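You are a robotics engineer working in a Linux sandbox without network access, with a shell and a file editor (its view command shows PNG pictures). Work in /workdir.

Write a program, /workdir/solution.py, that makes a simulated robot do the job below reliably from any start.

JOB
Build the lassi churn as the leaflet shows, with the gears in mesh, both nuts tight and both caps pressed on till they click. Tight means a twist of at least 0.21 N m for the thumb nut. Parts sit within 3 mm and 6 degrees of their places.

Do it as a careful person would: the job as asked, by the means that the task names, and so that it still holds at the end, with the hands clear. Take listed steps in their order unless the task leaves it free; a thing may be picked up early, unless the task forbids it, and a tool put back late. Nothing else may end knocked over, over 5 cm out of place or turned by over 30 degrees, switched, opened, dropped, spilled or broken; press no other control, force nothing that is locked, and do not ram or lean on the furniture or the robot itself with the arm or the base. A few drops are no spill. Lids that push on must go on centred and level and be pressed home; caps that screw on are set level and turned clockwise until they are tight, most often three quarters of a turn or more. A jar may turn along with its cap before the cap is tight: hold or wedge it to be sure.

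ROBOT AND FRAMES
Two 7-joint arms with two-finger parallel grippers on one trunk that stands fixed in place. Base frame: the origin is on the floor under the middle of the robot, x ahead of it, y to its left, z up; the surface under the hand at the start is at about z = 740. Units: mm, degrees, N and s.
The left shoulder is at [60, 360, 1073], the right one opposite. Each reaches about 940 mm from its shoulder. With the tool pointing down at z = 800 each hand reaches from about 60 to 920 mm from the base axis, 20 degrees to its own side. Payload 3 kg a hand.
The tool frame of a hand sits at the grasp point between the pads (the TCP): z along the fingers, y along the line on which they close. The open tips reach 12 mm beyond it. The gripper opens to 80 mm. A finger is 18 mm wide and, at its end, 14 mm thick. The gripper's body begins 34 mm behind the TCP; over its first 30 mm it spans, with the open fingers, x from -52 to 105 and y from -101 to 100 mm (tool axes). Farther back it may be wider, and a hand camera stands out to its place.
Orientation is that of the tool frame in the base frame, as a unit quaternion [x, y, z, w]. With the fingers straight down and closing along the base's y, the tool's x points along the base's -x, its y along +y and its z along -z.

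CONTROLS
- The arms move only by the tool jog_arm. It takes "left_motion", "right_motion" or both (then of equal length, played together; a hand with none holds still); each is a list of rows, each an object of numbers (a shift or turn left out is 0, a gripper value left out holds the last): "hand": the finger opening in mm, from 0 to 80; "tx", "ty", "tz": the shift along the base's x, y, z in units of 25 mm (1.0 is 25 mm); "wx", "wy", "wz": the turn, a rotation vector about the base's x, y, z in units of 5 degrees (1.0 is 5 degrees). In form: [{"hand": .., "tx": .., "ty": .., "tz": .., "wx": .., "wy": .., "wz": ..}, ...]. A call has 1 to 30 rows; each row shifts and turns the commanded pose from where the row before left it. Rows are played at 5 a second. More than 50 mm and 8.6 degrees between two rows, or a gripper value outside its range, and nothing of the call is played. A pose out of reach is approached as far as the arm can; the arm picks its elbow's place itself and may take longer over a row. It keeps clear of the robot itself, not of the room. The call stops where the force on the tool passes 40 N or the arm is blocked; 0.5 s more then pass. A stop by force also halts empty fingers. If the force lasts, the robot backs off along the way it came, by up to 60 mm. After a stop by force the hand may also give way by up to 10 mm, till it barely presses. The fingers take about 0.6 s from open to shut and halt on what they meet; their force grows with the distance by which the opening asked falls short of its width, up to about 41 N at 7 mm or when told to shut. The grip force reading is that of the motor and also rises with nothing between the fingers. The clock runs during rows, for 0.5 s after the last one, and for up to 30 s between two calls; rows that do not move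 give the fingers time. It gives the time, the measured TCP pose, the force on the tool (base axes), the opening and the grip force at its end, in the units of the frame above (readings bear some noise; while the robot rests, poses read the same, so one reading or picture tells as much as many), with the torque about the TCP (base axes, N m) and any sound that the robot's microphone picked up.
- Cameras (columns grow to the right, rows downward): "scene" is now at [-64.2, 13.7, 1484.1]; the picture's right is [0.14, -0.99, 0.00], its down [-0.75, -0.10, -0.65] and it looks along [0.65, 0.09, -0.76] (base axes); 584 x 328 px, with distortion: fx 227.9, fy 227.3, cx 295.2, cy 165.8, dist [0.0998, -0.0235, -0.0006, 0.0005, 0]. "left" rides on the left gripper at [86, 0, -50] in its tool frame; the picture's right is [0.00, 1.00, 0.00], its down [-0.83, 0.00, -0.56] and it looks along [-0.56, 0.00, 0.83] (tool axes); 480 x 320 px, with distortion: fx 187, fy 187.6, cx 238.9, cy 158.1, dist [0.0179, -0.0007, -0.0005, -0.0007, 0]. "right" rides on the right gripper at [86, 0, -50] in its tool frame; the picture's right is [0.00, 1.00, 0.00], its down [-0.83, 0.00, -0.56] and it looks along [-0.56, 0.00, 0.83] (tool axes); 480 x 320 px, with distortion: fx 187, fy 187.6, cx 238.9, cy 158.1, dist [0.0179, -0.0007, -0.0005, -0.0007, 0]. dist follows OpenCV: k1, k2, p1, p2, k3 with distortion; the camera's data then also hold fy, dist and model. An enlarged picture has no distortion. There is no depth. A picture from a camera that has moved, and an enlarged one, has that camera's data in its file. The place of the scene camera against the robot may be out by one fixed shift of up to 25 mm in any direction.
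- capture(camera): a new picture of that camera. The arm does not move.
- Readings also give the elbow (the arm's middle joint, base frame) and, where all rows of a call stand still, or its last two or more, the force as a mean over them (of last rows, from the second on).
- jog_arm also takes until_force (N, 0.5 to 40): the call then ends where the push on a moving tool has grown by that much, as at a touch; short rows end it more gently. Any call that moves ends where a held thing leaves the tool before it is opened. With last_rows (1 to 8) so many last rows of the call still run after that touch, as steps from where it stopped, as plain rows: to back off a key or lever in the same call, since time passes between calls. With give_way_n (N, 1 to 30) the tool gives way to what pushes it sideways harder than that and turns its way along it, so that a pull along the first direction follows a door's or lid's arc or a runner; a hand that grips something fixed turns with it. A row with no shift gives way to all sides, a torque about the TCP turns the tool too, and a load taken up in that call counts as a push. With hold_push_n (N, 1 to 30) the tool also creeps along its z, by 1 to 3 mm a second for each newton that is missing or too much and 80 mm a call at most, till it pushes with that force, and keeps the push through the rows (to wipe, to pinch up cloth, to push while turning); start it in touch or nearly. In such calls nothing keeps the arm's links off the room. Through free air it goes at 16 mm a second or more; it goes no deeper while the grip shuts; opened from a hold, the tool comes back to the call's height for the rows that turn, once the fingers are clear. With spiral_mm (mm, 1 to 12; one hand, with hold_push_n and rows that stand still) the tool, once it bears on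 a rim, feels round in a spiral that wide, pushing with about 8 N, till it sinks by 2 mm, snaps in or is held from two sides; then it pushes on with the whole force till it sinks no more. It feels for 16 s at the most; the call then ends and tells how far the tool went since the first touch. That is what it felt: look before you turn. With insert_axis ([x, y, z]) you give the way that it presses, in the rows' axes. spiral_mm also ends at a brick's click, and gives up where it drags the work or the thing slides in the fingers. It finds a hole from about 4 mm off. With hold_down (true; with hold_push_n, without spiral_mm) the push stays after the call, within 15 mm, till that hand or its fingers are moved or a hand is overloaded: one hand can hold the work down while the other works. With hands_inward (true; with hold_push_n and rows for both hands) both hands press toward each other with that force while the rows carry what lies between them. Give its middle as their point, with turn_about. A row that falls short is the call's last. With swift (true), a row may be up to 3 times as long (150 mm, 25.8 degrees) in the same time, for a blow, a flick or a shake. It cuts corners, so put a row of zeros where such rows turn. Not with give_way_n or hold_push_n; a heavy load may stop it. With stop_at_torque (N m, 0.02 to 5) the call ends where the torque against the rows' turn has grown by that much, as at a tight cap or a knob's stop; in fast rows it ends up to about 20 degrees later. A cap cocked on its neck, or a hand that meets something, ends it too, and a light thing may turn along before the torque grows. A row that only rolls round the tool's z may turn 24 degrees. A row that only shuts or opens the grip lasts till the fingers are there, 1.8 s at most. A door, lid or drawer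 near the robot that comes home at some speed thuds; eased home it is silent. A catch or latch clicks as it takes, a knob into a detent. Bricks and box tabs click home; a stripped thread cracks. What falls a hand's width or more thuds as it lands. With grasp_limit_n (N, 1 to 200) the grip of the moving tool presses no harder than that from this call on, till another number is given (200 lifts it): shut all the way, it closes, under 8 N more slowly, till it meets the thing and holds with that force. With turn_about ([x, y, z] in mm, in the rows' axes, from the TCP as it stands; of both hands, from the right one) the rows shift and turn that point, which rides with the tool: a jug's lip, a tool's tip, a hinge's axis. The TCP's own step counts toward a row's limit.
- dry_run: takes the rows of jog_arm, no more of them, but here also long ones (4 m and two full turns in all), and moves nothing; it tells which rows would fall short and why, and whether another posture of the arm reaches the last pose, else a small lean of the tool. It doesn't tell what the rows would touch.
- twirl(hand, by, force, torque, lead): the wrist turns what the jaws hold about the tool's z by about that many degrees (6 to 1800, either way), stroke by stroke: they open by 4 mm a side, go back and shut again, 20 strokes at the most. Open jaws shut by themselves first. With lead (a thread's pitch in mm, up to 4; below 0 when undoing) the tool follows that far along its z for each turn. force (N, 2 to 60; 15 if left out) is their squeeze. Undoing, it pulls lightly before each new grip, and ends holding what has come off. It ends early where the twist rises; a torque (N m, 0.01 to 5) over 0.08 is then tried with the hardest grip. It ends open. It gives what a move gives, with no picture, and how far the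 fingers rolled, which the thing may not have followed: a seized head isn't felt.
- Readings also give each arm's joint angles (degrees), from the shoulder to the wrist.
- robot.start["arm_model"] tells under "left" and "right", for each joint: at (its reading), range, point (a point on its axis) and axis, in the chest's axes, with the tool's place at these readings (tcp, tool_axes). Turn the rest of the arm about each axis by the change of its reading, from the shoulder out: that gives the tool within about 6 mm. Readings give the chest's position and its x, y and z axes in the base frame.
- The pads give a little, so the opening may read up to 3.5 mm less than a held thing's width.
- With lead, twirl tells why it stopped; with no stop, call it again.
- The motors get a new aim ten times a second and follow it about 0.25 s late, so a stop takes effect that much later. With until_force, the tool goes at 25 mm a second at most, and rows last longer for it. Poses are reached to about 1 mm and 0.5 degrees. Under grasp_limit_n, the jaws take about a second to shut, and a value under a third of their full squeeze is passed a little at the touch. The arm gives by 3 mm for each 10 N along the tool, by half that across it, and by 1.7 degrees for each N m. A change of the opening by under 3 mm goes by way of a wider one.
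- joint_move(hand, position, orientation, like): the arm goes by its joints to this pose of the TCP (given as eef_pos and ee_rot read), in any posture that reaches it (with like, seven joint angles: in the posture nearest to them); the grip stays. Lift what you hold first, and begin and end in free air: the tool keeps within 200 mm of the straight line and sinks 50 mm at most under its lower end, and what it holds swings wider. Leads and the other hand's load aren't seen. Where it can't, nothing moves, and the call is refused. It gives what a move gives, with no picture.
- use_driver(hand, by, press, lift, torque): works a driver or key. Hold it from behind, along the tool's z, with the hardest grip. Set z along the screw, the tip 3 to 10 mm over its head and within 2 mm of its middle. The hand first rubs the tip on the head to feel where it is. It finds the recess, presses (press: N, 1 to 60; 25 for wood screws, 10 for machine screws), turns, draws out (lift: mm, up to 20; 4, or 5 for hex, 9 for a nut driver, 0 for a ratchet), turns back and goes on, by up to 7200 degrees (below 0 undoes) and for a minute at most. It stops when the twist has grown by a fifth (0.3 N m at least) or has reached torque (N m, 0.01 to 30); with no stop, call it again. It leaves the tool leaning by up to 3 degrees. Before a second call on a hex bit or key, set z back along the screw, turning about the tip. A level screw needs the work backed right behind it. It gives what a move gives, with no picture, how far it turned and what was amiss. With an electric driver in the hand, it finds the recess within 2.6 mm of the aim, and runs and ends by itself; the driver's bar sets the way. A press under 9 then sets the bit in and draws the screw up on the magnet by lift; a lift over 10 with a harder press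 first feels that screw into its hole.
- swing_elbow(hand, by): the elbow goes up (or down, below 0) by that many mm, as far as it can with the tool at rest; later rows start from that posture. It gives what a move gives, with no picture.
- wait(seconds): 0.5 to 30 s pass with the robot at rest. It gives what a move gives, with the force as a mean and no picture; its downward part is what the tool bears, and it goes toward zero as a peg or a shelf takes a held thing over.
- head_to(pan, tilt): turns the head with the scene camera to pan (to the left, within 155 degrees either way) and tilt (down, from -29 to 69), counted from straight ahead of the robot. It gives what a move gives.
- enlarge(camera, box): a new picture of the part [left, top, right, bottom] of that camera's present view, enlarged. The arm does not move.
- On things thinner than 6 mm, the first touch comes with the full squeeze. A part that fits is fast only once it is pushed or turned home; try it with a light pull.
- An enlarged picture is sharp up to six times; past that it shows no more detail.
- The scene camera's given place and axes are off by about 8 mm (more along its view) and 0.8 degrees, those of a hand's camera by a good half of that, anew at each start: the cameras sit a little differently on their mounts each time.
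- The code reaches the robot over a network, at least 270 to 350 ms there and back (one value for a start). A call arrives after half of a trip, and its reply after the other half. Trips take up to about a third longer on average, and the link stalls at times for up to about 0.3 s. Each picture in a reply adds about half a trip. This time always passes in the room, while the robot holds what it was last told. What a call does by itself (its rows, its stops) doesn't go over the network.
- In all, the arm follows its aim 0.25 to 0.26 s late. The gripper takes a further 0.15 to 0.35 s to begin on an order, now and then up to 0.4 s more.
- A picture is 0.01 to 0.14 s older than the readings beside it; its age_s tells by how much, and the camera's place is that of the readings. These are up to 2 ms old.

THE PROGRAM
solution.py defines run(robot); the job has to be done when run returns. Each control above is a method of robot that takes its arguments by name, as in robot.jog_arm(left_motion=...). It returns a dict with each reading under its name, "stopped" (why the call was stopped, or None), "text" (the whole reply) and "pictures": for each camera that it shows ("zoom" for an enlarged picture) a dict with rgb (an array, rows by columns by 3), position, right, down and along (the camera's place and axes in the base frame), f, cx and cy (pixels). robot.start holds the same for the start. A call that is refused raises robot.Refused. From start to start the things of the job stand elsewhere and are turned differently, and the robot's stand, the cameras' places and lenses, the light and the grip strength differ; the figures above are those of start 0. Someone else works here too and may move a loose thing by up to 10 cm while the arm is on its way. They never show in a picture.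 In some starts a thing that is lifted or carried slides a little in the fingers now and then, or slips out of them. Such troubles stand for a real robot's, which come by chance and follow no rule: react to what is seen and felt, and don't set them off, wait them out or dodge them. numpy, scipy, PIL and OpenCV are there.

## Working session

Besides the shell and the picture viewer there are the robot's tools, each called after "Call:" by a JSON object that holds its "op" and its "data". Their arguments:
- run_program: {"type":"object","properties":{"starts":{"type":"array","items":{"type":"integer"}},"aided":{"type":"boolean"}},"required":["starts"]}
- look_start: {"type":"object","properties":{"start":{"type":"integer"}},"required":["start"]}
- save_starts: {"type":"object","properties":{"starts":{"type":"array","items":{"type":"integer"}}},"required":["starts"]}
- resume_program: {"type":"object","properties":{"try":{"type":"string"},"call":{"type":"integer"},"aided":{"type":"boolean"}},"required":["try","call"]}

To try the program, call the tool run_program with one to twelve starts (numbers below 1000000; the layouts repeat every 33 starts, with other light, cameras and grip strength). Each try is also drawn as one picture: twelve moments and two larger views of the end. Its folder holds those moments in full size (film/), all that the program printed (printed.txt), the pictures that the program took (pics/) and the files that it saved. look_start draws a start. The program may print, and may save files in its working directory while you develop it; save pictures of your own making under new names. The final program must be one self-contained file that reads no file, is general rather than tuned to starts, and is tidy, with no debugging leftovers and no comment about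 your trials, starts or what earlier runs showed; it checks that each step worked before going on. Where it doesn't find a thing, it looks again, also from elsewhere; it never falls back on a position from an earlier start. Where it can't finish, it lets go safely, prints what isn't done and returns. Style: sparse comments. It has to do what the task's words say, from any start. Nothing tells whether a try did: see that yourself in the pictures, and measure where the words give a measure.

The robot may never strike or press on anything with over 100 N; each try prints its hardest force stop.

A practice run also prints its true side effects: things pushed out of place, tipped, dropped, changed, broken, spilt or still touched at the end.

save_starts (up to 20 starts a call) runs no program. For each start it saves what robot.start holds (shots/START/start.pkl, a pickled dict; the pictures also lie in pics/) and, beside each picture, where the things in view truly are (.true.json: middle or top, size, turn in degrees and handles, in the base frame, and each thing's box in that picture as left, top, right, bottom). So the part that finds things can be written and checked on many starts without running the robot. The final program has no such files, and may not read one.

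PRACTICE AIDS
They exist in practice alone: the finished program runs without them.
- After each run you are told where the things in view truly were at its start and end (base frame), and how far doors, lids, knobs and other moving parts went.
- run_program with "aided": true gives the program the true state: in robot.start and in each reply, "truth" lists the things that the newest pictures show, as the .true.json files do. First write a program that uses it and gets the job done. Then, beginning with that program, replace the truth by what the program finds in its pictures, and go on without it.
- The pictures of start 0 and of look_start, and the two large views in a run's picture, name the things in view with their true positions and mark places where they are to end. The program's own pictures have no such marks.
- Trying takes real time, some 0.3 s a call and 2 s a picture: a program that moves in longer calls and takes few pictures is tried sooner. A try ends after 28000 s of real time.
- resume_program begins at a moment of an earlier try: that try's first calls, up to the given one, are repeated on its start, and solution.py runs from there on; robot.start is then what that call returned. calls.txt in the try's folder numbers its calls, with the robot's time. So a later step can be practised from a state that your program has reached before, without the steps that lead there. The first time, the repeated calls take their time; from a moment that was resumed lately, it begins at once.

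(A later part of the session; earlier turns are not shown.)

```bash
cd /workdir && wc -l src/*.py && cat tools/build.py && cat tools/ed.py && cat tools/mockall
```

```text
  129 src/a_geometry.py
  221 src/b_shapes.py
  168 src/c_vision.py
  175 src/d_chart.py
  215 src/e_arm.py
  617 src/f_bench.py
  256 src/g_job.py
 1781 total
"""build.py [final | dev [rundir call]] [+extra.py]"""
import sys,glob,pickle,zlib,base64
args=[a for a in sys.argv[1:] if a[0]!='+']; extra=[a[1:] for a in sys.argv[1:] if a[0]=='+']
src=''.join(open(f).read() for f in sorted(glob.glob('/workdir/src/*.py')))
if args[:1]==['final']: src=''.join(l for l in src.splitlines(True) if not l.rstrip().endswith('#D'))
else:
    res=''
    if len(args)>2:
        cp=[c for c in pickle.load(open(args[1]+'/log.pkl','rb'))['cps'] if c[0]==int(args[2])][-1]
        res=base64.b64encode(zlib.compress(pickle.dumps(cp))).decode()
    src+=''.join('\n'+open(f).read() for f in extra)+open('/workdir/dev/debug.py').read()+f'_RESUME={res!r}\n'
compile(src,'solution.py','exec'); open('/workdir/solution.py','w').write(src); print(src.count('\n'),'lines')
import glob
def rep(a,b,n=1):
    fs=[f for f in sorted(glob.glob('/workdir/src/*.py')) if a in open(f).read()]
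    assert len(fs)==1,(len(fs),a)
    s=open(fs[0]).read(); assert s.count(a)==n or n==0,(s.count(a),a); open(fs[0],'w').write(s.replace(a,b))
def redef(name,new):
    """replace the def (function or method) of that name"""
    import re
    hits=[(f,m) for f in sorted(glob.glob('/workdir/src/*.py')) for m in re.finditer(r'^( *)def '+name+r'\(',open(f).read(),re.M)]
    assert len(hits)==1,(name,len(hits))
    f,m=hits[0]; s=open(f).read(); ind=len(m.group(1))
    e=re.compile(r'\n+(?= {0,%d}\S)|\n*\Z'%ind).search(s,m.end())
    new=new.strip('\n')
    open(f,'w').write(s[:m.start()]+new+s[e.start():] if new else s[:m.start()].rstrip('\n')+s[e.start():])
#!/bin/bash
cd /workdir; export OMP_NUM_THREADS=1; python3 tools/mock.py 0 1 2 3 4 5 6 7 > /tmp/m1 2>&1 & python3 tools/mock.py 8 9 10 11 12 13 14 18 > /tmp/m2 2>&1; wait; cat /tmp/m1 /tmp/m2 | sed 's/  */ /g' | cut -c1-200
```

```bash
cd /workdir && cat src/f_bench.py
```

```text
# ---------------------------------------------------------------- seeing, fetching and carrying parts

# The leaflet's order, with each part's place along the base and the height of its underside.
PLAN = (("base", 0, 0), ("pot", 0, BOARD), ("shaft", 0, 26), ("wheel", 0, 48), ("spacer", 0, 66), ("wheel", 0, 78),
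        ("lid", 0, 104), ("pillar", ROD_SPAN, BOARD), ("pillar", -ROD_SPAN, BOARD), ("bridge", 0, 134),
        ("nut", ROD_SPAN, 148), ("nut", -ROD_SPAN, 148), ("collar", AXLE_SPAN, 148), ("bush", 0, 137),
        ("pinion", 0, 156), ("crank", AXLE_SPAN, 156), ("blue cap", 0, 177), ("red cap", AXLE_SPAN, 177))
# The width between the fingers and the height of the tool.
GRIPS = {"pot": (2.5, 76), "shaft": (8, 140), "wheel": (22, 22.5), "spacer": (20, 14), "lid": (30, 23),
         "pillar": (28, 109), "nut": (28, 15.5), "bush": (23, 24.5), "collar": (24, 13.5), "pinion": (22, 23.5),
         "blue cap": (18, 15), "red cap": (18, 15)}
# The width and the heights at which a part that has fallen over is taken.
WAISTS = {"shaft": (8.6, 50, 85, 112, 138), "wheel": (67.6, 4.5), "spacer": (20, 6), "pillar": (28, 56, 100), "nut": (28, 9.5),
          "collar": (24, 4), "bush": (23, 15), "pinion": (34.5, 4.7), "blue cap": (18, 6), "red cap": (18, 6)}
KEYED = {"wheel": range(0, 60, 5), "pinion": range(0, 180, 4), "crank": range(0, 360, 5),
         "bridge": (0, -3, 3, 180, 177, 183)}
UNSTEADY = ("pot", "shaft", "pillar", "bridge", "bush", "crank")
REVERSIBLE = ("spacer", "pillar", "collar")
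SURE, LEAN_COST = 0.5, 0.6
# Room that is left to the furniture past the table's left edge.
BESIDE_TABLE = np.r_[grid(range(200, 900, 9), (42,), range(0, 110, 9)), grid(range(200, 900, 9), range(42, 150, 12), (110,))]

# Holds of one family differ only by a turn that leaves the part looking the same.
Hold = namedtuple("Hold", "tool opening held width penalty family")


class Part:
    def __init__(self, kind, offset, level):
        self.kind, self.offset, self.level = kind, offset, level
        self.shape, self.look = SHAPES[kind], LOOKS[kind]
        self.height = self.shape.cloud[:, 2].max()
        self.span = max(2 * self.look.spread, self.height)
        self.leans = -68, 30 if kind == "shaft" else 52
        self.pose = self.home = None
        self.staged = self.fitted = False

    def at(self, x=0.0, y=0.0, z=0.0):
        return carry(self.pose, (x, y, z))

    def fallen(self):
        return tilt_of(self.pose) > 45

    def cloud(self):
        return carry(self.pose, self.shape.cloud)

    def footing(self, T):
        """The point under the part's middle at the height of its lowest corner."""
        return np.r_[carry(T, self.height / 2 * UP)[:2], carry(T, self.shape.cloud)[:, 2].min(initial=T[2, 3])]

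    def overlean(self, tool):
        """How far the tool leans past its limit, which is lower where that turns the camera away from the table."""
        return max(lean_of(tool) - abs(self.leans[int(tool[2, 0] < 0)]), 0)

    def flipped(self, T):
        return T @ pose(self.height * UP, (180, 0, 0))

    def make_out(self, views, spot, cover):
        """The pose, among all stances near the spot, that the views bear out best, or None."""
        fits, sweep, step = [], 14 + self.span / 8, np.clip(600 / self.span, 3, 15)

        def attempt(guess, sweep, turns, grain):
            frame = upright(carry(guess, self.height / 2 * UP), bearing(guess[:3, 2]))
            fits.append(locate(views, self.shape, guess, [30, 30, 4, 4, 4, 999], sweep, turns, frame, cover, grain))
            fits.sort(key=lambda fit: -fit[1])

        stances = STANCES.get(self.kind, ()) + (0,) * (self.kind != "shaft")
        for tilt in {wrap(sign * tilt) for tilt in stances for sign in (1, -1)}:
            stance = pose(rotation=(tilt, 0, 0))
            yaws = np.arange(0, 180 if tilt else 360, step) if tilt % 180 or self.kind in KEYED else (0,)
            attempt(shifted(stance, spot - self.footing(stance)), (sweep, sweep, 0), spins(yaws), sweep / 12)
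        if fits[0][1] < SURE + 0.1 and self.kind in STANCES:
            tilts = step * grid((0,), range(-2, 3), np.arange(-2, 2.1, 0.5))
            for T, _ in fits[:3]:
                attempt(T, (8, 8, 4), tilts, 1.3)
            attempt(self.flipped(fits[0][0]), (8, 8, 4), tilts, 1.3)
        T, support = fits[0]
        note('made out', self.kind, self.footing(T), round(tilt_of(T)), [(round(tilt_of(T)), round(float(s), 2)) for T, s in fits])  #D
        if support < SURE - 0.05:
            return None
        if tilt_of(T) < 4:
            T = upright(T[:3, 3], yaw_of(T))
        gap = self.footing(T)[2] - TABLE
        return shifted(T, -gap * (gap < 2.5) * UP)

    def grips(self, yaw):
        """Where fingers at this yaw can take the part: spot, width, height and a penalty."""
        if self.kind == "bridge":
            return [((AXLE_SPAN, 0, 0), 10, 33, 25)] + [((-46, 0, 0), 36, 16.5, 0)] * (yaw % 180 == 0)
        if self.kind == "crank":
            return [((HANDLE_SPAN, 0, 0), 17.8, 42, 20)] + [((0, 0, 0), 22, 24, 0)] * (abs(wrap(yaw, 180)) < 25)
        if self.kind == "pot":
            return [(49 * heading(yaw + side), *GRIPS["pot"], 0) for side in (-90, 90)]
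        return [((0, 0, 0), *GRIPS[self.kind], 0)]

    @cached_property
    def holds(self):
        """Ways to take the part; at a pinch by the very tips, or off the middle so that one finger draws it in."""
        holds, points = [], self.shape.cloud
        for yaw, lean in grid(range(0, 360, 10), range(-48, 49, 6)).tolist():
            rise = tip_depth(lean) - tip_depth(0)
            for index, (spot, width, height, penalty) in enumerate(self.grips(yaw)):
                for short in (0, 6) if abs(lean) >= 30 else (0,):
                    tool = tool_at(spot + (height + rise) * UP - short * np.sign(lean) * heading(yaw), yaw, lean)
                    if clearance(tool, width + 8, points[points[:, 2] > height]) < 2:
                        continue
                    for side in (0,) if self.kind in UNSTEADY else (0, -1, 1):
                        holds.append(Hold(tool @ pose((0, side * (34 - width / 2), 0)), 80 if side else width + 22,
                                          inverse(tool), width, penalty + 2 * short + 22 * abs(side),
                                          (index, lean, short, yaw * (self.kind in KEYED))))
        return holds

    def low_holds(self, lying):
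        """Ways to take the part when it has fallen over; those that let the hand right it most cost least."""
        holds, floor = [], self.footing(lying)[2]
        across, *heights = WAISTS[self.kind]
        for T in [lying] + [self.flipped(lying)] * (self.kind in REVERSIBLE):
            ways = [(bearing(T[:3, 2]) + yaw, across) for yaw in (0, 180)]
            if tilt_of(T) > 168:
                ways = [(yaw_of(T) + yaw, across) for yaw in range(90, 450, 60 if self.kind == "wheel" else 18)]
            elif tilt_of(T) < 108 and self.height < 30:
                ways += [(yaw + 90, self.height) for yaw, _ in ways]
            for (yaw, width), height, lean in product(ways, heights, range(-48, 28, 3)):
                waist, corner = carry(T, height * UP), np.array([8 * np.sign(lean), 0, 5])
                tool = tool_at(waist, yaw, lean)
                share = max(1 + (waist[2] - floor - 1) / (tool[2, :3] @ corner), 0)
                tool = tool @ pose(-7 * UP - share * corner)
                held = inverse(tool) @ T
                if clearance(inverse(held), width + 10, self.shape.cloud) > 2:
                    stance = self.righted(held)
                    penalty = 1.5 * tilt_of(stance) + lean_of(stance @ inverse(held)) ** 2 / 100 + abs(height - self.height / 2) / 8
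                    holds.append(Hold(inverse(lying) @ tool, min(width + 22, 80), held, width, penalty, len(holds)))
        least = min((hold.penalty for hold in holds), default=0)
        return [hold._replace(penalty=np.interp(hold.penalty - least, (0, 45, 200), (0, 45, 90))) for hold in holds]

    def righted(self, held):
        """The pose over the origin, as near upright as can be, in which a hand that holds it so can leave the part."""
        needed = np.degrees(np.arctan2(-held[0, 2], -held[2, 2]))
        leans = np.linspace(np.clip(needed, *self.leans), 0, 35)
        if self.height > 100:
            level = needed - np.copysign(90, needed)
            leans = (needed, level) if self.kind == "pillar" and needed == leans[0] else (level,)
        for lean in leans:
            tool = tool_at((0, 0, 0), 0, lean)
            footing = np.minimum(self.footing(tool @ held), (np.inf, np.inf, -tip_depth(lean) - 0.5))
            if hand_bottom(tool) > footing[2] + 5.1:
                break
        return upright((0, 0, 0), -yaw_of(tool @ held)) @ shifted(tool @ held, -footing)


class Bench:
    """The two arms and what is known of the things on the table."""

    def __init__(self, robot):
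        self.robot = robot
        self.arms = [Arm(robot, "left"), Arm(robot, "right")]
        self.parts = [Part(*entry) for entry in PLAN]
        self.base, self.shaft = self.part("base"), self.part("shaft")
        self.leaflets, self.brink, self.holder, self.done = [], None, None, 1
        self.first_views, self.first_clouds = [], []

    def part(self, kind):
        return next(part for part in self.parts if part.kind == kind)

    def others(self, *parts):
        return [part for part in self.parts if part.pose is not None and part not in parts]

    def loose(self):
        return [part for kind in LOOKS for part in self.parts if part.kind == kind and not part.fitted]

    def cloud(self, near, *without):
        clouds = [part.cloud() for part in self.others(*without)]
        up, across = grid(np.arange(0.0, 300, 6), np.linspace(-1, 1, 70) * (LEAFLET / 2 + 4)).T
        clouds += [np.c_[x - 6 + 0.5 * up, y + across, TABLE + 0.87 * up] for x, y in self.leaflets]
        clouds += [carry(self.holder, HOLDER.cloud), BESIDE_TABLE + (0, self.brink, TABLE)]
        cloud = np.concatenate(clouds)
        return cloud[length(cloud[:, :2] - near[:2]) < 190 + 2 * (cloud[:, 2] - TABLE)]

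    def cover(self, near, *without):
        close = [part for part in self.others(*without) if length((part.at() - near)[:2]) < 130 + part.look.spread]
        return sum((part.shape.blank().placed(part.pose) for part in close), Shape())

    # ---- calibration and survey

    def calibrate_on_pads(self):
        """Finds each hand camera's true place from the picture of its own finger pads."""
        for lean in (-40, -15, 10):
            move_both(self.arms, [tool_at((380, 200 * arm.sign, 1020), 0, lean) for arm in self.arms], 80)
            for arm in self.arms:
                views = [arm.picture((left, 195, left + 120, 295)) for left in (90, 270)]
                for view in views:
                    view.tool, view.camera, view.fingers = np.eye(4), MOUNT, Shape()
                T, support = locate(views, open_pads(), np.eye(4), [8, 8, 8, 0.3, 0.3, 0.3], (17, 15, 17), step=1.5)
                if support > SURE:
                    arm.mount, arm.pad_views = inverse(T) @ MOUNT, views
            if all(arm.pad_views for arm in self.arms):
                return
        raise Trouble("a hand camera does not show its fingers")

    def calibrate_on_base(self, arm):
        """Refines the camera's axes from views of the base taken at several turns of the hand."""
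        if self.base.pose is None:
            self.first_views = self.survey()
            self.chart_parts()
        views = []
        for twist in (-70, 10, 90):
            yaw = bearing(self.base.at() - arm.shoulder) - twist * arm.sign
            self.travel(arm, arm.within_reach(tool_at(self.base.at(z=235) - 15 * heading(yaw), yaw)))
            views.append(arm.look(self.base.at(z=18), 72))
        mount, place, support = fit_mount(arm.mount, arm.pad_views, views, self.base.at())
        note('cal', arm.side, (inverse(arm.mount) @ mount)[:3, 3], turn_of(inverse(arm.mount) @ mount), turn_of(inverse(MOUNT) @ mount), round(support, 2), place)  #D
        if support < 0.75:
            self.base.pose = None
            raise Trouble("the base is not where it was seen")
        arm.mount = mount
        for view in views + self.first_views[self.arms.index(arm)::2]:
            view.camera = view.tool @ mount
        guess = upright((*place[:2], TABLE), yaw_of(self.base.pose))
        self.base.pose, _ = locate(views, self.base.shape, guess, [1, 1, 0, 0, 0, 3], turns=spins(range(-3, 4)))

    def survey(self, shift=0):
        """Views of the whole table, taken with both hands."""
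        for arm in self.arms:
            self.rise(arm)
            self.ease(arm)
        if not all(0 < arm.sign * arm.aim[1, 3] - 150 for arm in self.arms):
            self.park()
        views = []
        for x, y in np.subtract([(370, 440), (550, 440), (730, 440), (730, 190), (550, 190), (370, 190)], shift):
            move_both(self.arms, [tool_at((x, y - across, 1080), 0) for across in (0, 510)], 80)
            views += [arm.picture((90, 0, 390, 200)) for arm in self.arms]
        move_both(self.arms, [arm.rest for arm in self.arms])
        return views

    def chart_parts(self):
        """Places the loose parts from the views of the first survey."""
        chart = Chart(self.first_views)
        self.leaflets, self.brink = chart.leaflets(), chart.brink()
        for part in self.loose():
            part.pose = None
        for part in self.loose():
            allowed = self.vacant(chart.places, 8) & (chart.places[..., 1] > self.brink - WORKPLACE)
            part.pose = part.home = chart.find(part.kind, allowed)
            note('survey', part.kind, part.at(), round(yaw_of(part.pose)), quiet=True)  #D
        self.holder, self.first_clouds = self.shaft.pose, [part.cloud() for part in self.others(self.base)]

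    def search(self):
        """Finds every part that has been moved or has fallen."""
        for shift in (0, 45):
            chart = Chart(self.survey(shift))
            for part in self.loose():
                if part.pose is not None:
                    near = length(chart.places - part.footing(part.pose)[:2]) < 12
                    if chart.hints(part.kind)[near].max(initial=0) < 0.15:
                        note('gone', part.kind, part.at())  #D
                        part.pose = None
            lost = [part for part in self.loose() if part.pose is None and not self.track_down(part, chart.views)]
            if not lost:
                return
        raise Loss(f"the {lost[0].kind} is not to be found")

    def likely_spots(self, part, views):
        """Up to three spots that are more like the part than they were at first, favouring its way to the churn."""
        known = [other.cloud() for other in self.others(self.base)]
        now, before = Chart(views, known), Chart(self.first_views, known + self.first_clouds)
        places, start, end = now.places, part.home[:2, 3], self.base.at()[:2]
< truncated lines 268-364 >
...m.strain(tool)
        if not np.isfinite(strain) or arm.stretch(shifted(tool, 35 * UP)) > REACH or hand_bottom(tool) < TABLE + 5:
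            return np.inf
        room = min(clearance(tool, opening, cloud), arm.forearm_clearance(tool, cloud), hand_bottom(tool) - TABLE + 5)
        return strain + LEAN_COST * lean_of(tool) + max(20 - room, 0) ** 2 / 8 + 100 * (room < 2)

    def seat_chooser(self, part, seats):
        """A function that gives the least effort over the seats for a hand with the part, and that seat."""
        place, floor = part.footing(seats[0]), 13 if part.kind == "bush" else 3
        cloud, cover = self.cloud(place, part), self.cover(place, part, self.shaft)
        cloud = cloud[(length((cloud - place)[:, :2]) > 12) & (cloud[:, 2] > place[2] + floor)]

        def choose(arm, held, width, then=None):
            tools = [seat @ inverse(held) for seat in seats]
            efforts = np.array([self.effort(arm, tool, width + 12, cloud) + part.overlean(tool) ** 2 for tool in tools])
            if then:
                efforts += [self.effort(arm, seat @ then.tool, then.opening, cloud) / 2 for seat in seats]
            if "cap" in part.kind:
                efforts += 8 * cover.hides(place + 15 * UP, np.array([carry(tool, MOUNT[:3, 3]) for tool in tools]))
            return efforts.min(), seats[efforts.argmin()]

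        return choose

    def choose_grasp(self, part, seats):
        """The best arm and hold, and whether the part should be set down and taken anew on its way."""
        cloud, cover = self.cloud(part.at(z=part.height / 2), part), self.cover(part.at(), part)
        choose, onward = self.seat_chooser(part, seats), {}
        if part.fallen():
            holds, regrasp = part.low_holds(part.pose), 150 if part is self.shaft else -1
        else:
            holds, regrasp = part.holds, np.inf if part.staged or part.kind in ("shaft", "bridge") else 28
        detours = {arm: 3 * arm.resting() + max(-arm.sign * part.at()[1], 0) / 25 for arm in self.arms}
        best = 190 + 80 * part.fallen(), None, None, False
        for hold in sorted(holds, key=lambda hold: hold.penalty + LEAN_COST * lean_of(hold.tool)):
            if hold.penalty + LEAN_COST * lean_of(hold.tool) > best[0]:
                break
            tool = part.pose @ hold.tool
            for arm in self.arms:
                effort = self.effort(arm, tool, hold.opening, cloud) + hold.penalty + detours[arm]
                if effort > min(best[0], 140):
                    continue
                effort += 30 * cover.hides(carry(tool, MOUNT[:3, 3]) + 35 * UP, part.at(z=part.height / 2)[None])[0]
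                key = arm, hold.family
                if key not in onward:
                    askew = lean_of(hold.tool) > (1 if part.kind == "nut" else 20)
                    onward[key] = choose(arm, hold.held, hold.width)[0] + 30 * askew
                option = effort + min(onward[key], regrasp), arm, hold, onward[key] > regrasp
                best = min(best, option, key=lambda option: option[0])
        if best[1] is None:
            self.rake(part, cloud)
            raise Trouble(f"no hand can get at the {part.kind}")
        note('grasp', part.kind, best[1].side, best[1].split(part.pose @ best[2].tool), best[2].width, best[2].opening, best[2].family, 'STAGE' * int(best[3]), round(best[0], 1))  #D
        return best[1:]

    def strokes(self, part, cloud):
        """Ways for the shut fingers to draw a low part away from the tall things near it: cost, arm, start, pull."""
        own, tall = part.cloud(), cloud[cloud[:, 2] > TABLE + 55] - part.at(z=part.height / 2)
        if not len(tall) or own[:, 2].max() > TABLE + 60:
            return
        floors = [z for z in (own[:, 2].min(), TABLE + BOARD + 0.6) if z < own[:, 2].max() - 4]
        for veer in range(-60, 61, 20):
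            yaw = bearing(length(tall) ** -4 @ tall) + veer
            pull = -heading(yaw)
            cost = abs(veer) / 3 + 60 * (1 - self.vacant((own + 30 * pull)[:, :2], 0, part).mean())
            for floor, share, flip, lean in grid(floors, np.arange(0.1, 1, 0.2), (0, 180), range(-36, 37, 12)):
                start = tool_at((*part.at(z=share * part.height)[:2], floor + tip_depth(lean) + 1.5), yaw + flip, lean)
                while clearance(start, 0, own) < 3:
                    start = shifted(start, -2 * pull)
                for arm in self.arms:
                    effort = max(self.effort(arm, shifted(start, way * pull), 0, cloud) for way in (0, 30))
                    yield effort + cost + abs(share - 0.5) * 30 + floor - floors[0], arm, start, pull

    def rake(self, part, cloud):
        """Draws a part that no hand can take into the open, and looks where it ends."""
        _, arm, start, pull = min([(150, None, None, None), *self.strokes(part, cloud)], key=lambda stroke: stroke[0])
        note('rake', part.kind, _, arm and arm.split(start), pull)  #D
        spot, part.pose = part.footing(part.pose), None
        if arm:
            self.travel(arm, shifted(start, 45 * UP), 0)
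            if arm.move(start, speed=25, until_force=6) or arm.pose[2, 3] < start[2, 3] + 2:
                arm.move(shifted(start, 55 * pull), speed=15, until_force=6)
            self.identify(part, spot + 0.8 * (arm.aim - start)[:3, 3] * (1, 1, 0))

    def sight(self, arm, part, sweep, turns=(0,)):
        """Measures a part that rests on the table; true if it is where it was thought to be."""
        in_holder = part is self.shaft and not part.fallen()
        shape, guess = (FLANGE + HOLDER, self.holder) if in_holder else (part.shape, part.pose)
        view = arm.look(carry(guess, shape.cloud), sweep + 4)
        spread = [20, 20, 0.3, 0, 0, 3 if part.fallen() else 999 * (part.kind in KEYED)]
        T, support = locate([view], shape, guess, spread, (sweep, sweep, 0), spins((0,) if part.fallen() else turns),
                            cover=self.cover(part.at(), part))
        if support < SURE - 0.08 * (part is self.shaft) - 0.06 * part.fallen():
            return False
        part.pose = T
        if in_holder:
            self.holder = T
            return self.sight_shaft(arm) is not None
        return True

    def sight_mark(self, arm, mark, guess):
        """The place of a pin's top or a hollow's mouth, or None."""
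        owner = self.part(mark.owner)
        if owner is self.shaft:
            return self.sight_shaft(arm)
        view = arm.look(guess + mark.shape.cloud, 12)
        T, support = locate([view], mark.shape, pose(guess), [8, 8, 0.3, 0, 0, 0], (8, 8, 0),
                            cover=self.cover(guess, owner), step=0.5)
        return T[:3, 3] if support > SURE else None

    def sight_shaft(self, arm):
        """Measures the lean and turn of the shaft, which stands loosely on its foot; gives its top or None."""
        shaft, shape, pivot = self.shaft, MARKS["shaft"].shape, self.shaft.at(z=10)
        guess = pose(pivot + (shaft.height - 10) * UP)
        view = arm.look(carry(guess, shape.cloud), 14)
        turns = [turn_of(turn((*lean, 0)) @ turn((0, 0, yaw))) for lean in [(0, 0), *circle(2.8, 6)] for yaw in range(0, 60, 10)]
        T, support = locate([view], shape, guess, [2, 2, 0.3, 4, 4, 999], (4, 4, 0), turns, pose(pivot),
                            self.cover(pivot, shaft), step=0.5)
        if support < SURE:
            return None
        shaft.pose = pose(pivot, swing(UP, unit(T[:3, 3] - pivot))) @ upright(-10 * UP, yaw_of(T))
        return T[:3, 3]

    def find(self, part, seats):
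        """Goes over the part and makes sure of it, searching the table anew if it is not there."""
        for _ in range(3):
            if part.pose is None:
                self.search()
            arm, hold, _ = self.choose_grasp(part, seats)
            tool = part.pose @ hold.tool
            aside = -50 * np.sign(arm.twist(tool))
            for view in (tool, pose(tool[:3, 3], turn((0, 0, aside)) @ tool[:3, :3])):
                self.travel(arm, arm.within_reach(shifted(self.aloft(arm, view), 15 * UP)), 80)
                if self.sight(arm, part, 12, KEYED.get(part.kind, (0,))):
                    return
            part.pose = None
        raise Loss(f"the {part.kind} is not to be found")

    def fetch(self, part, seats):
        """The arm that holds the part, once it is picked up in a way that suits one of the seats."""
        for _ in range(8):
            for arm in self.arms:
                if arm.load:
                    return arm
            self.find(part, seats)
            arm, hold, regrasp = self.choose_grasp(part, seats)
            self.pick(arm, part, hold)
            if regrasp:
                self.set_down(arm)
        raise Loss(f"the {part.kind} will not stand upright")

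    def pick(self, arm, part, hold):
        self.travel(arm, shifted(part.pose @ hold.tool, 35 * UP), hold.opening)
        if not self.sight(arm, part, 4):
            raise Trouble(f"the {part.kind} is no longer where it was")
        tool = part.pose @ hold.tool
        arm.move(shifted(tool, 31 * UP), tool, speed=25, until_force=8)
        if arm.pose[2, 3] > tool[2, 3] + 3:
            raise Trouble(f"the fingers met something on their way to the {part.kind}")
        arm.grip(0)
        note('gripped', part.kind, arm.opening, arm.force)  #D
        if not max(hold.width - 3.5, 1.4) < arm.opening < hold.width + 1.8:
            arm.grip(hold.opening)
            raise Trouble(f"the {part.kind} is not between the fingers")
        arm.load, arm.held, arm.width, part.home = part, hold.held, hold.width, tool @ hold.held
        self.inspect(arm)
        arm.move(shifted(arm.aim, 26 * UP), speed=50)

    def inspect(self, arm):
        """Measures how the held part sits in the fingers, searching wider if it has slid."""
        part, fits = arm.load, []
        shape = part.shape + FLANGE.blank() if part is self.shaft else part.shape
        wide = grid((0,), (0, -3, 3, -6, 6, *range(10, 31, 5), *range(-30, -9, 5)), (0, -3, 3) if part.kind in KEYED else (0,))
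        for sweep, tilts, doubt in ((3, [(0, 0, 0)], 0), (10, wide, 0.1)):
            view = arm.look([carry(arm.aim @ pose(rotation=tilt) @ arm.held, part.shape.cloud) for tilt in tilts], sweep + 3)
            T, support = locate([view], shape, view.tool @ arm.held, [sweep, 0.5, sweep, sweep / 4, 3 + np.max(tilts), 3],
                                (sweep, 0, sweep), tilts, view.tool, self.cover(part.at(), part))
            fits.append((support - doubt, support, inverse(view.tool) @ T))
            if support > SURE + 0.08:
                break
        _, support, held = max(fits, key=lambda fit: fit[0])
        change = held @ inverse(arm.held)  #D
        note('held', part.kind, change[:3, 3], turn_of(change), round(support, 2), arm.opening)  #D
        if support < SURE - 0.05:
            raise Hitch(f"the {part.kind} does not show in the fingers as it should")
        arm.held, part.pose = held, arm.aim @ held

    def lower(self, arm, goal):
        """Lowers the held part along its axis to a pose, or until it touches; true if it got there."""
        start, end = (slid_to(goal, z) @ inverse(arm.held) for z in (arm.load.at()[2], goal[2, 3] - 2.5))
        speed = np.clip(7 + (start - end)[2, 3] / 7, 8, 25)
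        arm.move(start, end, speed=speed, until_force=float(2.5 + speed / 4))
        note('lowered', arm.load.kind, round(goal[2, 3] - TABLE), (arm.pose - end)[:3, 3] - 2.5 * UP, arm.force, bool(arm.stop))  #D
        return arm.pose[2, 3] < end[2, 3] + 4.5

    def feed(self, arm, goal, trials):
        """Lowers the held part, trying small shifts or turns of the goal where it is held up; gives the one that went."""
        for count, trial in enumerate([np.eye(4)] + trials):
            if self.lower(arm, goal @ trial):
                return goal @ trial
            arm.move(shifted(arm.aim, 4 * UP), speed=25)
            if count % 5 == 1:
                self.inspect(arm)
        raise Hitch(f"the {arm.load.kind} does not go into its place")

    def release(self, arm):
        arm.load = None
        arm.grip(arm.width + 12)
        arm.move(arm.within_reach(shifted(arm.aim, 45 * UP)), speed=100)

    def free_spots(self, part):
        """Places for a part in the middle of the table, those with the most room around them first."""
        places = grid(range(440, 721, 20), self.brink - np.arange(120, 821, 20), (TABLE,))
        places = places[self.vacant(places[:, :2], part.look.spread + 25, part)
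                        & (length(places - self.holder[:3, 3]) > part.span / 2 + 40)]
        cloud = np.concatenate([other.cloud()[::5] for other in self.others(part)])
        gaps = length(places[:, None, :2] - cloud[:, :2])
        room = np.minimum(gaps[:, cloud[:, 2] > TABLE + 45].min(1), 160) + np.minimum(gaps.min(1), 70)
        return places[np.argsort(0.1 * length(places - self.base.at()) - room)]

    def choose_spot(self, arm):
        """Where the held part can be left: on a free spot, or else where it was taken from."""
        part = arm.load
        stance, best = part.righted(arm.held), (120, part.home)
        places, then = [*self.free_spots(part)[:150:6], part.footing(part.home)], None
        if part is self.shaft and tilt_of(part.home) < 45:
            stance, places = np.eye(4), [self.holder[:3, 3]]
        elif part.height > 100 and tilt_of(stance) > 45:
            then = min(part.low_holds(stance), key=lambda hold: hold.penalty + 99 * part.overlean(hold.tool))
        for place in places:
            yaws = (0,) if part.kind == "bridge" else range(0, 360, 15)
            spots = [upright(place, yaw_of(part.home) + yaw) @ stance for yaw in yaws]
            spots = [T for T in spots if self.vacant(carry(T, part.shape.cloud)[:, :2], 6, part).all()]
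            if spots:
                best = min(best, self.seat_chooser(part, spots)(arm, arm.held, arm.width, then), key=lambda option: option[0])
            if best[0] < 8 + 1.5 * LEAN_COST * lean_of(stance @ inverse(arm.held)):
                break
        note('set down', part.kind, best[1][:3, 3], round(tilt_of(best[1])), arm.split(best[1] @ inverse(arm.held)), round(best[0], 1))  #D
        return best[1]

    def set_down(self, arm):
        """Leaves the held part on the table, and sees how it settles if it could not be stood upright."""
        part, spot = arm.load, self.choose_spot(arm)
        self.travel(arm, arm.within_reach(shifted(spot, 35 * UP) @ inverse(arm.held)))
        if tilt_of(spot) < 4:
            with suppress(Hitch):
                self.inspect(arm)
        with suppress(Hitch):
            self.feed(arm, spot, shifts(2) if part is self.shaft and tilt_of(spot) < 4 else [])
        self.release(arm)
        part.pose, part.staged = spot, True
        if tilt_of(spot) < 4:
            part.pose = upright(part.footing(spot), yaw_of(spot))
        else:
            self.identify(part, part.footing(spot))
```

```bash
cd /workdir && cat src/g_job.py
```

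```text
# ---------------------------------------------------------------- the steps of the leaflet

PITCH, PAST_SHOULDER = 1.25, 162
# A weak grip slips on the nut before the full torque, so later rounds ask for less, though always over 0.21 N m.
TORQUES = (0.3, 0.3, 0.3, 0.3, 0.28, 0.26, 0.25, 0.24, 0.24)
SLIDERS = ("wheel", "spacer", "lid")
HOLLOWS = {"lid": "rim", "bush": "hole"}
WIGGLES = {"wheel": (8, -8, 16, -16, 24, -24, 30), "pinion": (12, -12, 24, -24, 6, -6, 18, -18, 30),
           "crank": (3, -3, 6, -6, 9, -9)}


class Churn(Bench):
    def seats(self, part):
        """The poses in which the hand may leave the part; one that slides down the shaft is left higher up."""
        line = yaw_of(self.base.pose)
        yaws = line + np.arange(0, 360, 180 if part.kind == "bridge" else 12)
        if part.kind in ("wheel", "pinion"):
            yaws = yaw_of(self.shaft.pose) + np.arange(0, 360, 60)
        if part.kind == "crank":
            yaws = [line - wrap(yaw_of(self.part("pinion").pose) - line, 36) * 10 / 24]
        level = MARKS["shaft"].level - PALM - GRIPS[part.kind][1] + 2 if part.kind in SLIDERS else part.level
        return [upright(self.base.at(part.offset, z=level), yaw) for yaw in yaws]

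    def vantage(self, arm, tool, points, cover, tried):
        """A pose aloft, turned like the tool, from which the camera sees the points past the fingers and their load."""
        tool = self.aloft(arm, tool)
        camera, own = tool @ arm.mount, fingers(round(arm.opening)).placed(tool)
        if arm.load:
            own += arm.load.shape.blank().placed(tool @ arm.held)
        options = []
        for shift in grid(range(-240, 241, 15), range(-240, 241, 15), (0,)):
            ray = camera[:3, 3] + shift - points.mean(0)
            slant = np.degrees(np.arctan2(length(ray[:2]), ray[2]))
            stale = any(length(tool[:3, 3] + shift - T[:3, 3]) < 40 for T in tried)
            options.append((abs(slant - 16) / 6 + length(shift) / 60 + 9 * stale, shift))
        halo = np.concatenate([points + (*step, 0) for step in circle(8, 4)])
        best = np.inf, arm.within_reach(tool)
        for cost, shift in sorted(options, key=lambda option: option[0])[:300]:
            if cost < best[0] and np.isfinite(arm.strain(shifted(tool, shift))):
                local = carry(inverse(camera), halo - shift)
                lost = (abs(local[:, :2]) > local[:, 2:] * [1.2, 0.8]).any(1) | own.hides(camera[:3, 3], halo - shift)
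                cost += 15 * lost.mean() + 15 * cover.hides(camera[:3, 3] + shift, points).mean()
                best = min(best, (cost, shifted(tool, shift)), key=lambda option: option[0])
        note('   vantage', round(best[0], 1), (best[1] - tool)[:2, 3], quiet=True)  #D
        return best[1]

    def seek_mark(self, arm, tool, name, offset):
        """Measures a mark of the churn with the hand that will use it, from several places if need be."""
        mark, tried = MARKS[name], []
        for attempt in range(4):
            if attempt == 2:
                self.find_churn(arm, 105, range(-30, 31, 5))
            guess = self.base.at(offset, z=mark.level)
            cover = self.cover(guess, self.part(mark.owner), arm.load)
            tried.append(self.vantage(arm, tool, guess + mark.shape.above(-6).cloud[::3], cover, tried))
            if length((tried[-1] - arm.aim)[:3, 3]) > 3:
                self.travel(arm, tried[-1])
            found = self.sight_mark(arm, mark, guess)
            if found is not None:
                return found
        raise Trouble(f"the {name} is not to be seen")

    def find_churn(self, arm, sweep, turns):
        """Measures anew where the churn stands as a whole."""
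        built, back = [part for part in self.parts if part.fitted], inverse(self.base.pose)
        shape = sum((part.shape.placed(back @ part.pose) for part in built if part.look.spread > 45), Shape())
        corners = carry(self.base.pose, grid((-ROD_SPAN, 0, ROD_SPAN), (-50, 50), (60,)))
        self.travel(arm, arm.within_reach(shifted(self.vantage(arm, arm.aim, corners, Shape(), []), (50 + sweep) * UP)))
        view = arm.look(corners, sweep + 20)
        T, support = locate([view], shape, self.base.pose, [99, 99, 0, 0, 0, 99], (sweep, sweep, 0),
                            spins(turns), cover=self.cover(arm.aim[:3, 3], *built), step=1 + sweep / 50)
        if support > SURE:
            for part in built:
                part.pose = T @ back @ part.pose

    def line_up(self, arm, part):
        """Holds the part just over what takes it; gives its pose where it enters and the place where it ends."""
        _, seat = self.seat_chooser(part, self.seats(part))(arm, arm.held, arm.width)
        tool = seat @ inverse(arm.held)
        name = {"pot": "ring", "shaft": "socket", "bridge": "rod"}.get(part.kind) or PINS[abs(part.offset)]
        tops = [self.seek_mark(arm, tool, name, offset)
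                for offset in ((-ROD_SPAN, ROD_SPAN) if part.kind == "bridge" else (part.offset,))]
        top = end = np.mean(tops, 0)
        if part.kind in HOLLOWS:
            end = self.seek_mark(arm, tool, HOLLOWS[part.kind], 0)
        elif part.kind in SLIDERS:
            end = self.shaft.at()
        self.inspect(arm)
        effort, seat = self.seat_chooser(part, self.seats(part))(arm, arm.held, arm.width)
        if effort > 100:
            self.set_down(arm)
            raise Trouble(f"the {part.kind} sits too far askew in the fingers")
        yaw = yaw_of(seat)
        if part.kind == "bridge":
            yaw += wrap(bearing(tops[1] - tops[0]) - yaw, 180)
        entry = pose(top, swing(UP, self.shaft.pose[:3, 2] if part.kind in SLIDERS else UP) @ turn((0, 0, yaw)))
        hover = entry @ pose({"pot": 22, "shaft": 22, "bridge": 35}.get(part.kind, 11) * UP) @ inverse(arm.held)
        if not arm.move(self.above(arm, hover), hover, speed=100):
            arm.missed.append(hover)
            raise Trouble(f"the {part.kind} did not get over its place")
        self.inspect(arm)
        return entry, end

    def lowest(self, arm, part, goal):
        """The height to which the hand can lead a part before the palm meets the top of the shaft."""
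        tip = np.c_[goal[:2, 3] + circle(4, 4), np.full(4, TABLE + MARKS["shaft"].level)]
        height = goal[2, 3]
        while height > TABLE + part.level and clearance(at_height(goal, height) @ inverse(arm.held), 80, tip) > 5:
            height -= 1
        return max(height, TABLE + part.level)

    def fit(self, part):
        arm = self.fetch(part, self.seats(part))
        goal, end = self.line_up(arm, part)
        try:
            goal = self.lead(arm, part, goal, end)
        except Slip:
            if part.kind == "nut" or "cap" in part.kind:
                raise
        if part.kind == "nut":
            part.fitted = True
            return
        self.release(arm)
        part.pose = at_height(goal, TABLE + part.level)
        self.confirm(arm, part)

    def lead(self, arm, part, goal, end):
        """Takes the part from where it enters as far down as the hand goes with it; gives the pose that it has there."""
        floor = TABLE + part.level
        goal = self.feed(arm, slid_to(goal, max(goal[2, 3] - 5, floor)), shifts(2.5 if part.height > 80 else 1.3))
        if part.kind in (*WIGGLES, *SLIDERS, *HOLLOWS):
            trials = [upright((0, 0, 0), yaw) for yaw in WIGGLES.get(part.kind, ())] + shifts(1)
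            goal = self.feed(arm, slid_to(goal, TABLE + PAST_SHOULDER), trials[:13])
        if part.kind in (*SLIDERS, *HOLLOWS):
            goal = upright((*end[:2], goal[2, 3]), yaw_of(goal))
        if part.kind in SLIDERS:
            goal = self.feed(arm, at_height(goal, self.lowest(arm, part, goal)), shifts(1))
        elif "cap" in part.kind:
            self.press(arm, part)
        elif part.kind != "nut" and goal[2, 3] > floor + 1:
            goal = self.feed(arm, at_height(goal, floor), shifts(1))
        return goal

    def press(self, arm, cap):
        for _ in range(8):
            if "snap" in arm.heard:
                arm.move(shifted(arm.aim, -2 * UP), shifted(arm.aim, 0.3 * max(arm.force[2], 0) * UP), speed=10)
                return
            arm.move(shifted(arm.aim, -2.5 * UP), speed=10, until_force=25)
            note('push', arm.pose[2, 3], arm.force, arm.heard)  #D
            if arm.force[2] > 28 and "snap" not in arm.heard:
                break
        raise Trouble(f"the {cap.kind} did not click")

    def confirm(self, arm, part):
        """Makes sure by eye that the part sits at its height, with more views where the first leaves doubt."""
        views = []
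        for side in (0, 45, -90):
            if side:
                self.travel(arm, self.above(arm, shifted(arm.aim, side * arm.aim[:3, 1] - 25 * arm.aim[:3, 0])), 80)
            if part is self.shaft:
                part.fitted = self.sight_shaft(arm) is not None
            else:
                views.append(arm.look(part.cloud(), 8))
                play = 12 * (part.kind in WIGGLES)
                T, support = locate(views, part.shape, part.pose, [3, 3, 6, 2, 2, 20 * (part.kind in KEYED)], (4, 4, 6),
                                    spins(range(-play, play + 1, 3)), cover=self.cover(part.at(), part))
                if support > SURE - 0.05 and abs(T[2, 3] - part.pose[2, 3]) < 3.5:
                    part.pose, part.fitted = at_height(T, part.pose[2, 3]), True
            if part.fitted:
                return
        part.pose = T if views and support > SURE else None
        raise Trouble(f"the {part.kind} does not sit in its place")

    def tighten(self, nut):
        arm = next(arm for arm in self.arms if not arm.resting())
        height = GRIPS["nut"][1]
        for torque in TORQUES:
            if not arm.load or lean_of(arm.aim) > 1.5 or length(arm.held[:3, 3] - height * UP) > 1.8:
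                arm.load = None
                arm.grip(44)
                self.sight_nut(arm, nut)
                arm.move(tool_at(nut.at(z=height), arm.split(arm.aim)[5]), speed=25)
            arm.load, start = None, arm.aim
            to_go = max(nut.at()[2] - TABLE - nut.level, 0) / PITCH * 360
            arm.work("twirl", by=float(min(to_go + 360, 1080)), force=30.0, lead=PITCH, torque=torque)
            note('twirl', arm.stop, arm.split(arm.pose), arm.force, arm.opening, arm.joints)  #D
            nut.pose = shifted(nut.pose, (arm.aim - start)[:3, 3])
            if "torque asked for" in arm.stop:
                self.sight_nut(arm, nut)
                if nut.at()[2] < TABLE + nut.level + 2.2:
                    self.rise(arm)
                    self.find_churn(arm, 10, range(-6, 7, 2))
                    return
                arm.work("twirl", by=-180.0, lead=-PITCH)
        raise Trouble("a nut does not come tight")

    def sight_nut(self, arm, nut):
        view = arm.look(nut.cloud(), 8)
        T, support = locate([view], nut.shape, nut.pose, [3, 3, 4, 0.5, 0.5, 0], (6, 6, 6), cover=self.cover(nut.at(), nut))
        if support < SURE:
            raise Trouble("a nut is not on its rod")
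        nut.pose = upright(T[:3, 3])

    def persist(self, step, *values):
        """Does a step, beginning it anew from a safe height whenever it goes wrong."""
        for attempt in range(8):
            try:
                return step(*values)
            except Trouble as trouble:
                note('TROUBLE', trouble)  #D
                if attempt == 7 or isinstance(trouble, Loss):
                    raise
            with suppress(Trouble):
                self.withdraw(let_go=attempt % 2)

    def withdraw(self, let_go):
        for arm in self.arms:
            self.rise(arm)
            if arm.load and let_go:
                self.set_down(arm)

    def build(self):
        self.prepare()
        for part in self.parts[1:]:
            if part.fitted: continue  #D
            checkpoint(self)  #D
            self.persist(self.fit, part)
            if part.kind == "nut":
                self.persist(self.tighten, part)
            if part.kind == "bridge" and abs(wrap(yaw_of(part.pose) - yaw_of(self.base.pose))) > 90:
                self.base.pose = self.base.pose @ upright((0, 0, 0), 180)
            self.done += 1

    def prepare(self):
        if restore(self): return  #D
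        self.calibrate_on_pads()
        for arm in self.arms[::-1]:
            self.persist(self.calibrate_on_base, arm)
        self.base.fitted = True
        self.chart_parts()


def run(robot):
    churn = Churn(robot)
    try:
        churn.build()
        print("The churn is built.")
    except (Trouble, robot.Refused) as trouble:
        print(f"Stopped because {trouble}. Not done:", ", ".join(part.kind for part in churn.parts[churn.done:]))
        with suppress(Trouble, robot.Refused):
            churn.withdraw(let_go=True)
    with suppress(Trouble, robot.Refused):
        churn.park()
```

```bash
cd /workdir && sed -n 262,370p src/f_bench.py
```

```text
    def likely_spots(self, part, views):
        """Up to three spots that are more like the part than they were at first, favouring its way to the churn."""
        known = [other.cloud() for other in self.others(self.base)]
        now, before = Chart(views, known), Chart(self.first_views, known + self.first_clouds)
        places, start, end = now.places, part.home[:2, 3], self.base.at()[:2]
        if part is self.shaft:
            self.holder = now.find("shaft", length(places - self.holder[:2, 3]) < 115)
            yield np.r_[self.holder[:2, 3], TABLE]
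        merit = np.maximum(now.hints(part.kind) - before.hints(part.kind), 0.7 * now.likeness(part.look))
        merit -= np.maximum(length(places - start) + length(places - end) - length(end - start) - 200, 0) / 2000
        merit[~self.vacant(places, 0, *self.parts) | (places[..., 1] < self.brink - WORKPLACE - 60)] = -1
        for value, place in now.peaks(merit, 3, 15 + part.span / 5):
            if value > 0.1:
                note('candidate', part.kind, place, round(float(value), 2))  #D
                on_board = (abs(carry(inverse(self.base.pose), (*place, TABLE))[:2]) < BOARDS["base"]).all()
                yield np.r_[place, TABLE + BOARD * on_board]

    def track_down(self, part, views):
        part.staged = False
        return any(self.identify(part, spot) for spot in self.likely_spots(part, views))

    def identify(self, part, spot):
        """Looks at a spot from three sides; true if the part is there, whichever way up."""
        arm = min(self.arms, key=lambda arm: abs(length((spot - arm.shoulder)[:2]) - 560) + 80 * arm.resting()
                  + 30 * arm.crossing(spot, 55))
        extent = np.r_[np.c_[circle(part.span / 2, 8), np.zeros(8)], [UP * part.height * (part is not self.shaft)]]
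        views = []
        for twist in (-55, 0, 55):
            yaw = bearing(spot - arm.shoulder) + twist
            self.travel(arm, arm.within_reach(self.aloft(arm, tool_at(spot - 60 * heading(yaw), yaw))), 80)
            views.append(arm.look(spot + extent, 18))
            if part is self.shaft and length((spot - self.holder[:3, 3])[:2]) < 15:
                part.pose = self.holder
                if self.sight(arm, part, 12):
                    return True
                part.pose = None
        part.pose = part.make_out(views, spot, self.cover(spot, part))
        return part.pose is not None

    def vacant(self, places, margin, *without):
        free = places[..., 1] < self.brink - margin
        for x, y in self.leaflets:
            free &= (places[..., 0] < x - 5 - margin) | (abs(places[..., 1] - y) > LEAFLET / 2 + margin)
        for part in self.others(*without):
            local = (places - part.at()[:2]) @ turn((0, 0, yaw_of(part.pose)))[:2, :2]
            if part.kind in BOARDS:
                free &= (abs(local) - margin > BOARDS[part.kind]).any(-1)
            else:
                free &= length(local) > part.look.spread + margin
        return free

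    # ---- moving about

    def aloft(self, arm, tool):
        """The tool's pose at the height where the hand and its load pass over everything."""
        skyline = max([TABLE + 165] + [part.at(z=part.height)[2] for part in self.others(arm.load)])
        lowest = min(tool[2, 3] - 15, hand_bottom(tool))
        if arm.load:
            lowest = min(lowest, carry(tool @ arm.held, arm.load.shape.cloud)[:, 2].min())
        return shifted(tool, (skyline + 24 - lowest) * UP)

    def above(self, arm, tool):
        return arm.within_reach(max(tool, self.aloft(arm, tool), key=lambda T: T[2, 3]))

    def rise(self, arm):
        goal = self.above(arm, arm.aim)
        if goal[2, 3] > arm.aim[2, 3] + 2:
            arm.move(goal, speed=60)

    def ease(self, arm, slack=30):
        """Brings a wandering elbow back, high over everything and if need be with the upper arm upright."""
        high = shifted(self.above(arm, shifted(arm.aim, -45 * UP)), 45 * UP)
        for goal in (arm.within_reach(high), tool_at(arm.shoulder + [540, 0, 10], 0)):
            if arm.winding() > slack:
                arm.move(self.above(arm, arm.aim), self.above(arm, goal))
                arm.unwind()

    def park(self, *keep):
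        for arm in self.arms:
            if arm not in keep and not arm.resting():
                self.cross(arm, arm.rest)

    def travel(self, arm, goal, opening=None):
        self.park(arm)
        self.cross(arm, goal, opening)

    def cross(self, arm, goal, opening=None):
        """Goes up, across and down to the goal."""
        for slack in (70 if arm.load else 30, 0):
            self.ease(arm, slack)
            if arm.move(self.above(arm, arm.aim), self.above(arm, goal), goal, opening=opening):
                note('   at', arm.side, arm.split(goal), 'joints', arm.joints, quiet=True)  #D
                return
            if "force" in arm.stop:
                break
        arm.missed.append(goal)
        raise Trouble(f"the {arm.side} hand did not get to its place")

    # ---- picking

    def effort(self, arm, tool, opening, cloud):
        strain = arm.strain(tool)
        if not np.isfinite(strain) or arm.stretch(shifted(tool, 35 * UP)) > REACH or hand_bottom(tool) < TABLE + 5:
            return np.inf
        room = min(clearance(tool, opening, cloud), arm.forearm_clearance(tool, cloud), hand_bottom(tool) - TABLE + 5)
        return strain + LEAN_COST * lean_of(tool) + max(20 - room, 0) ** 2 / 8 + 100 * (room < 2)

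    def seat_chooser(self, part, seats):
```

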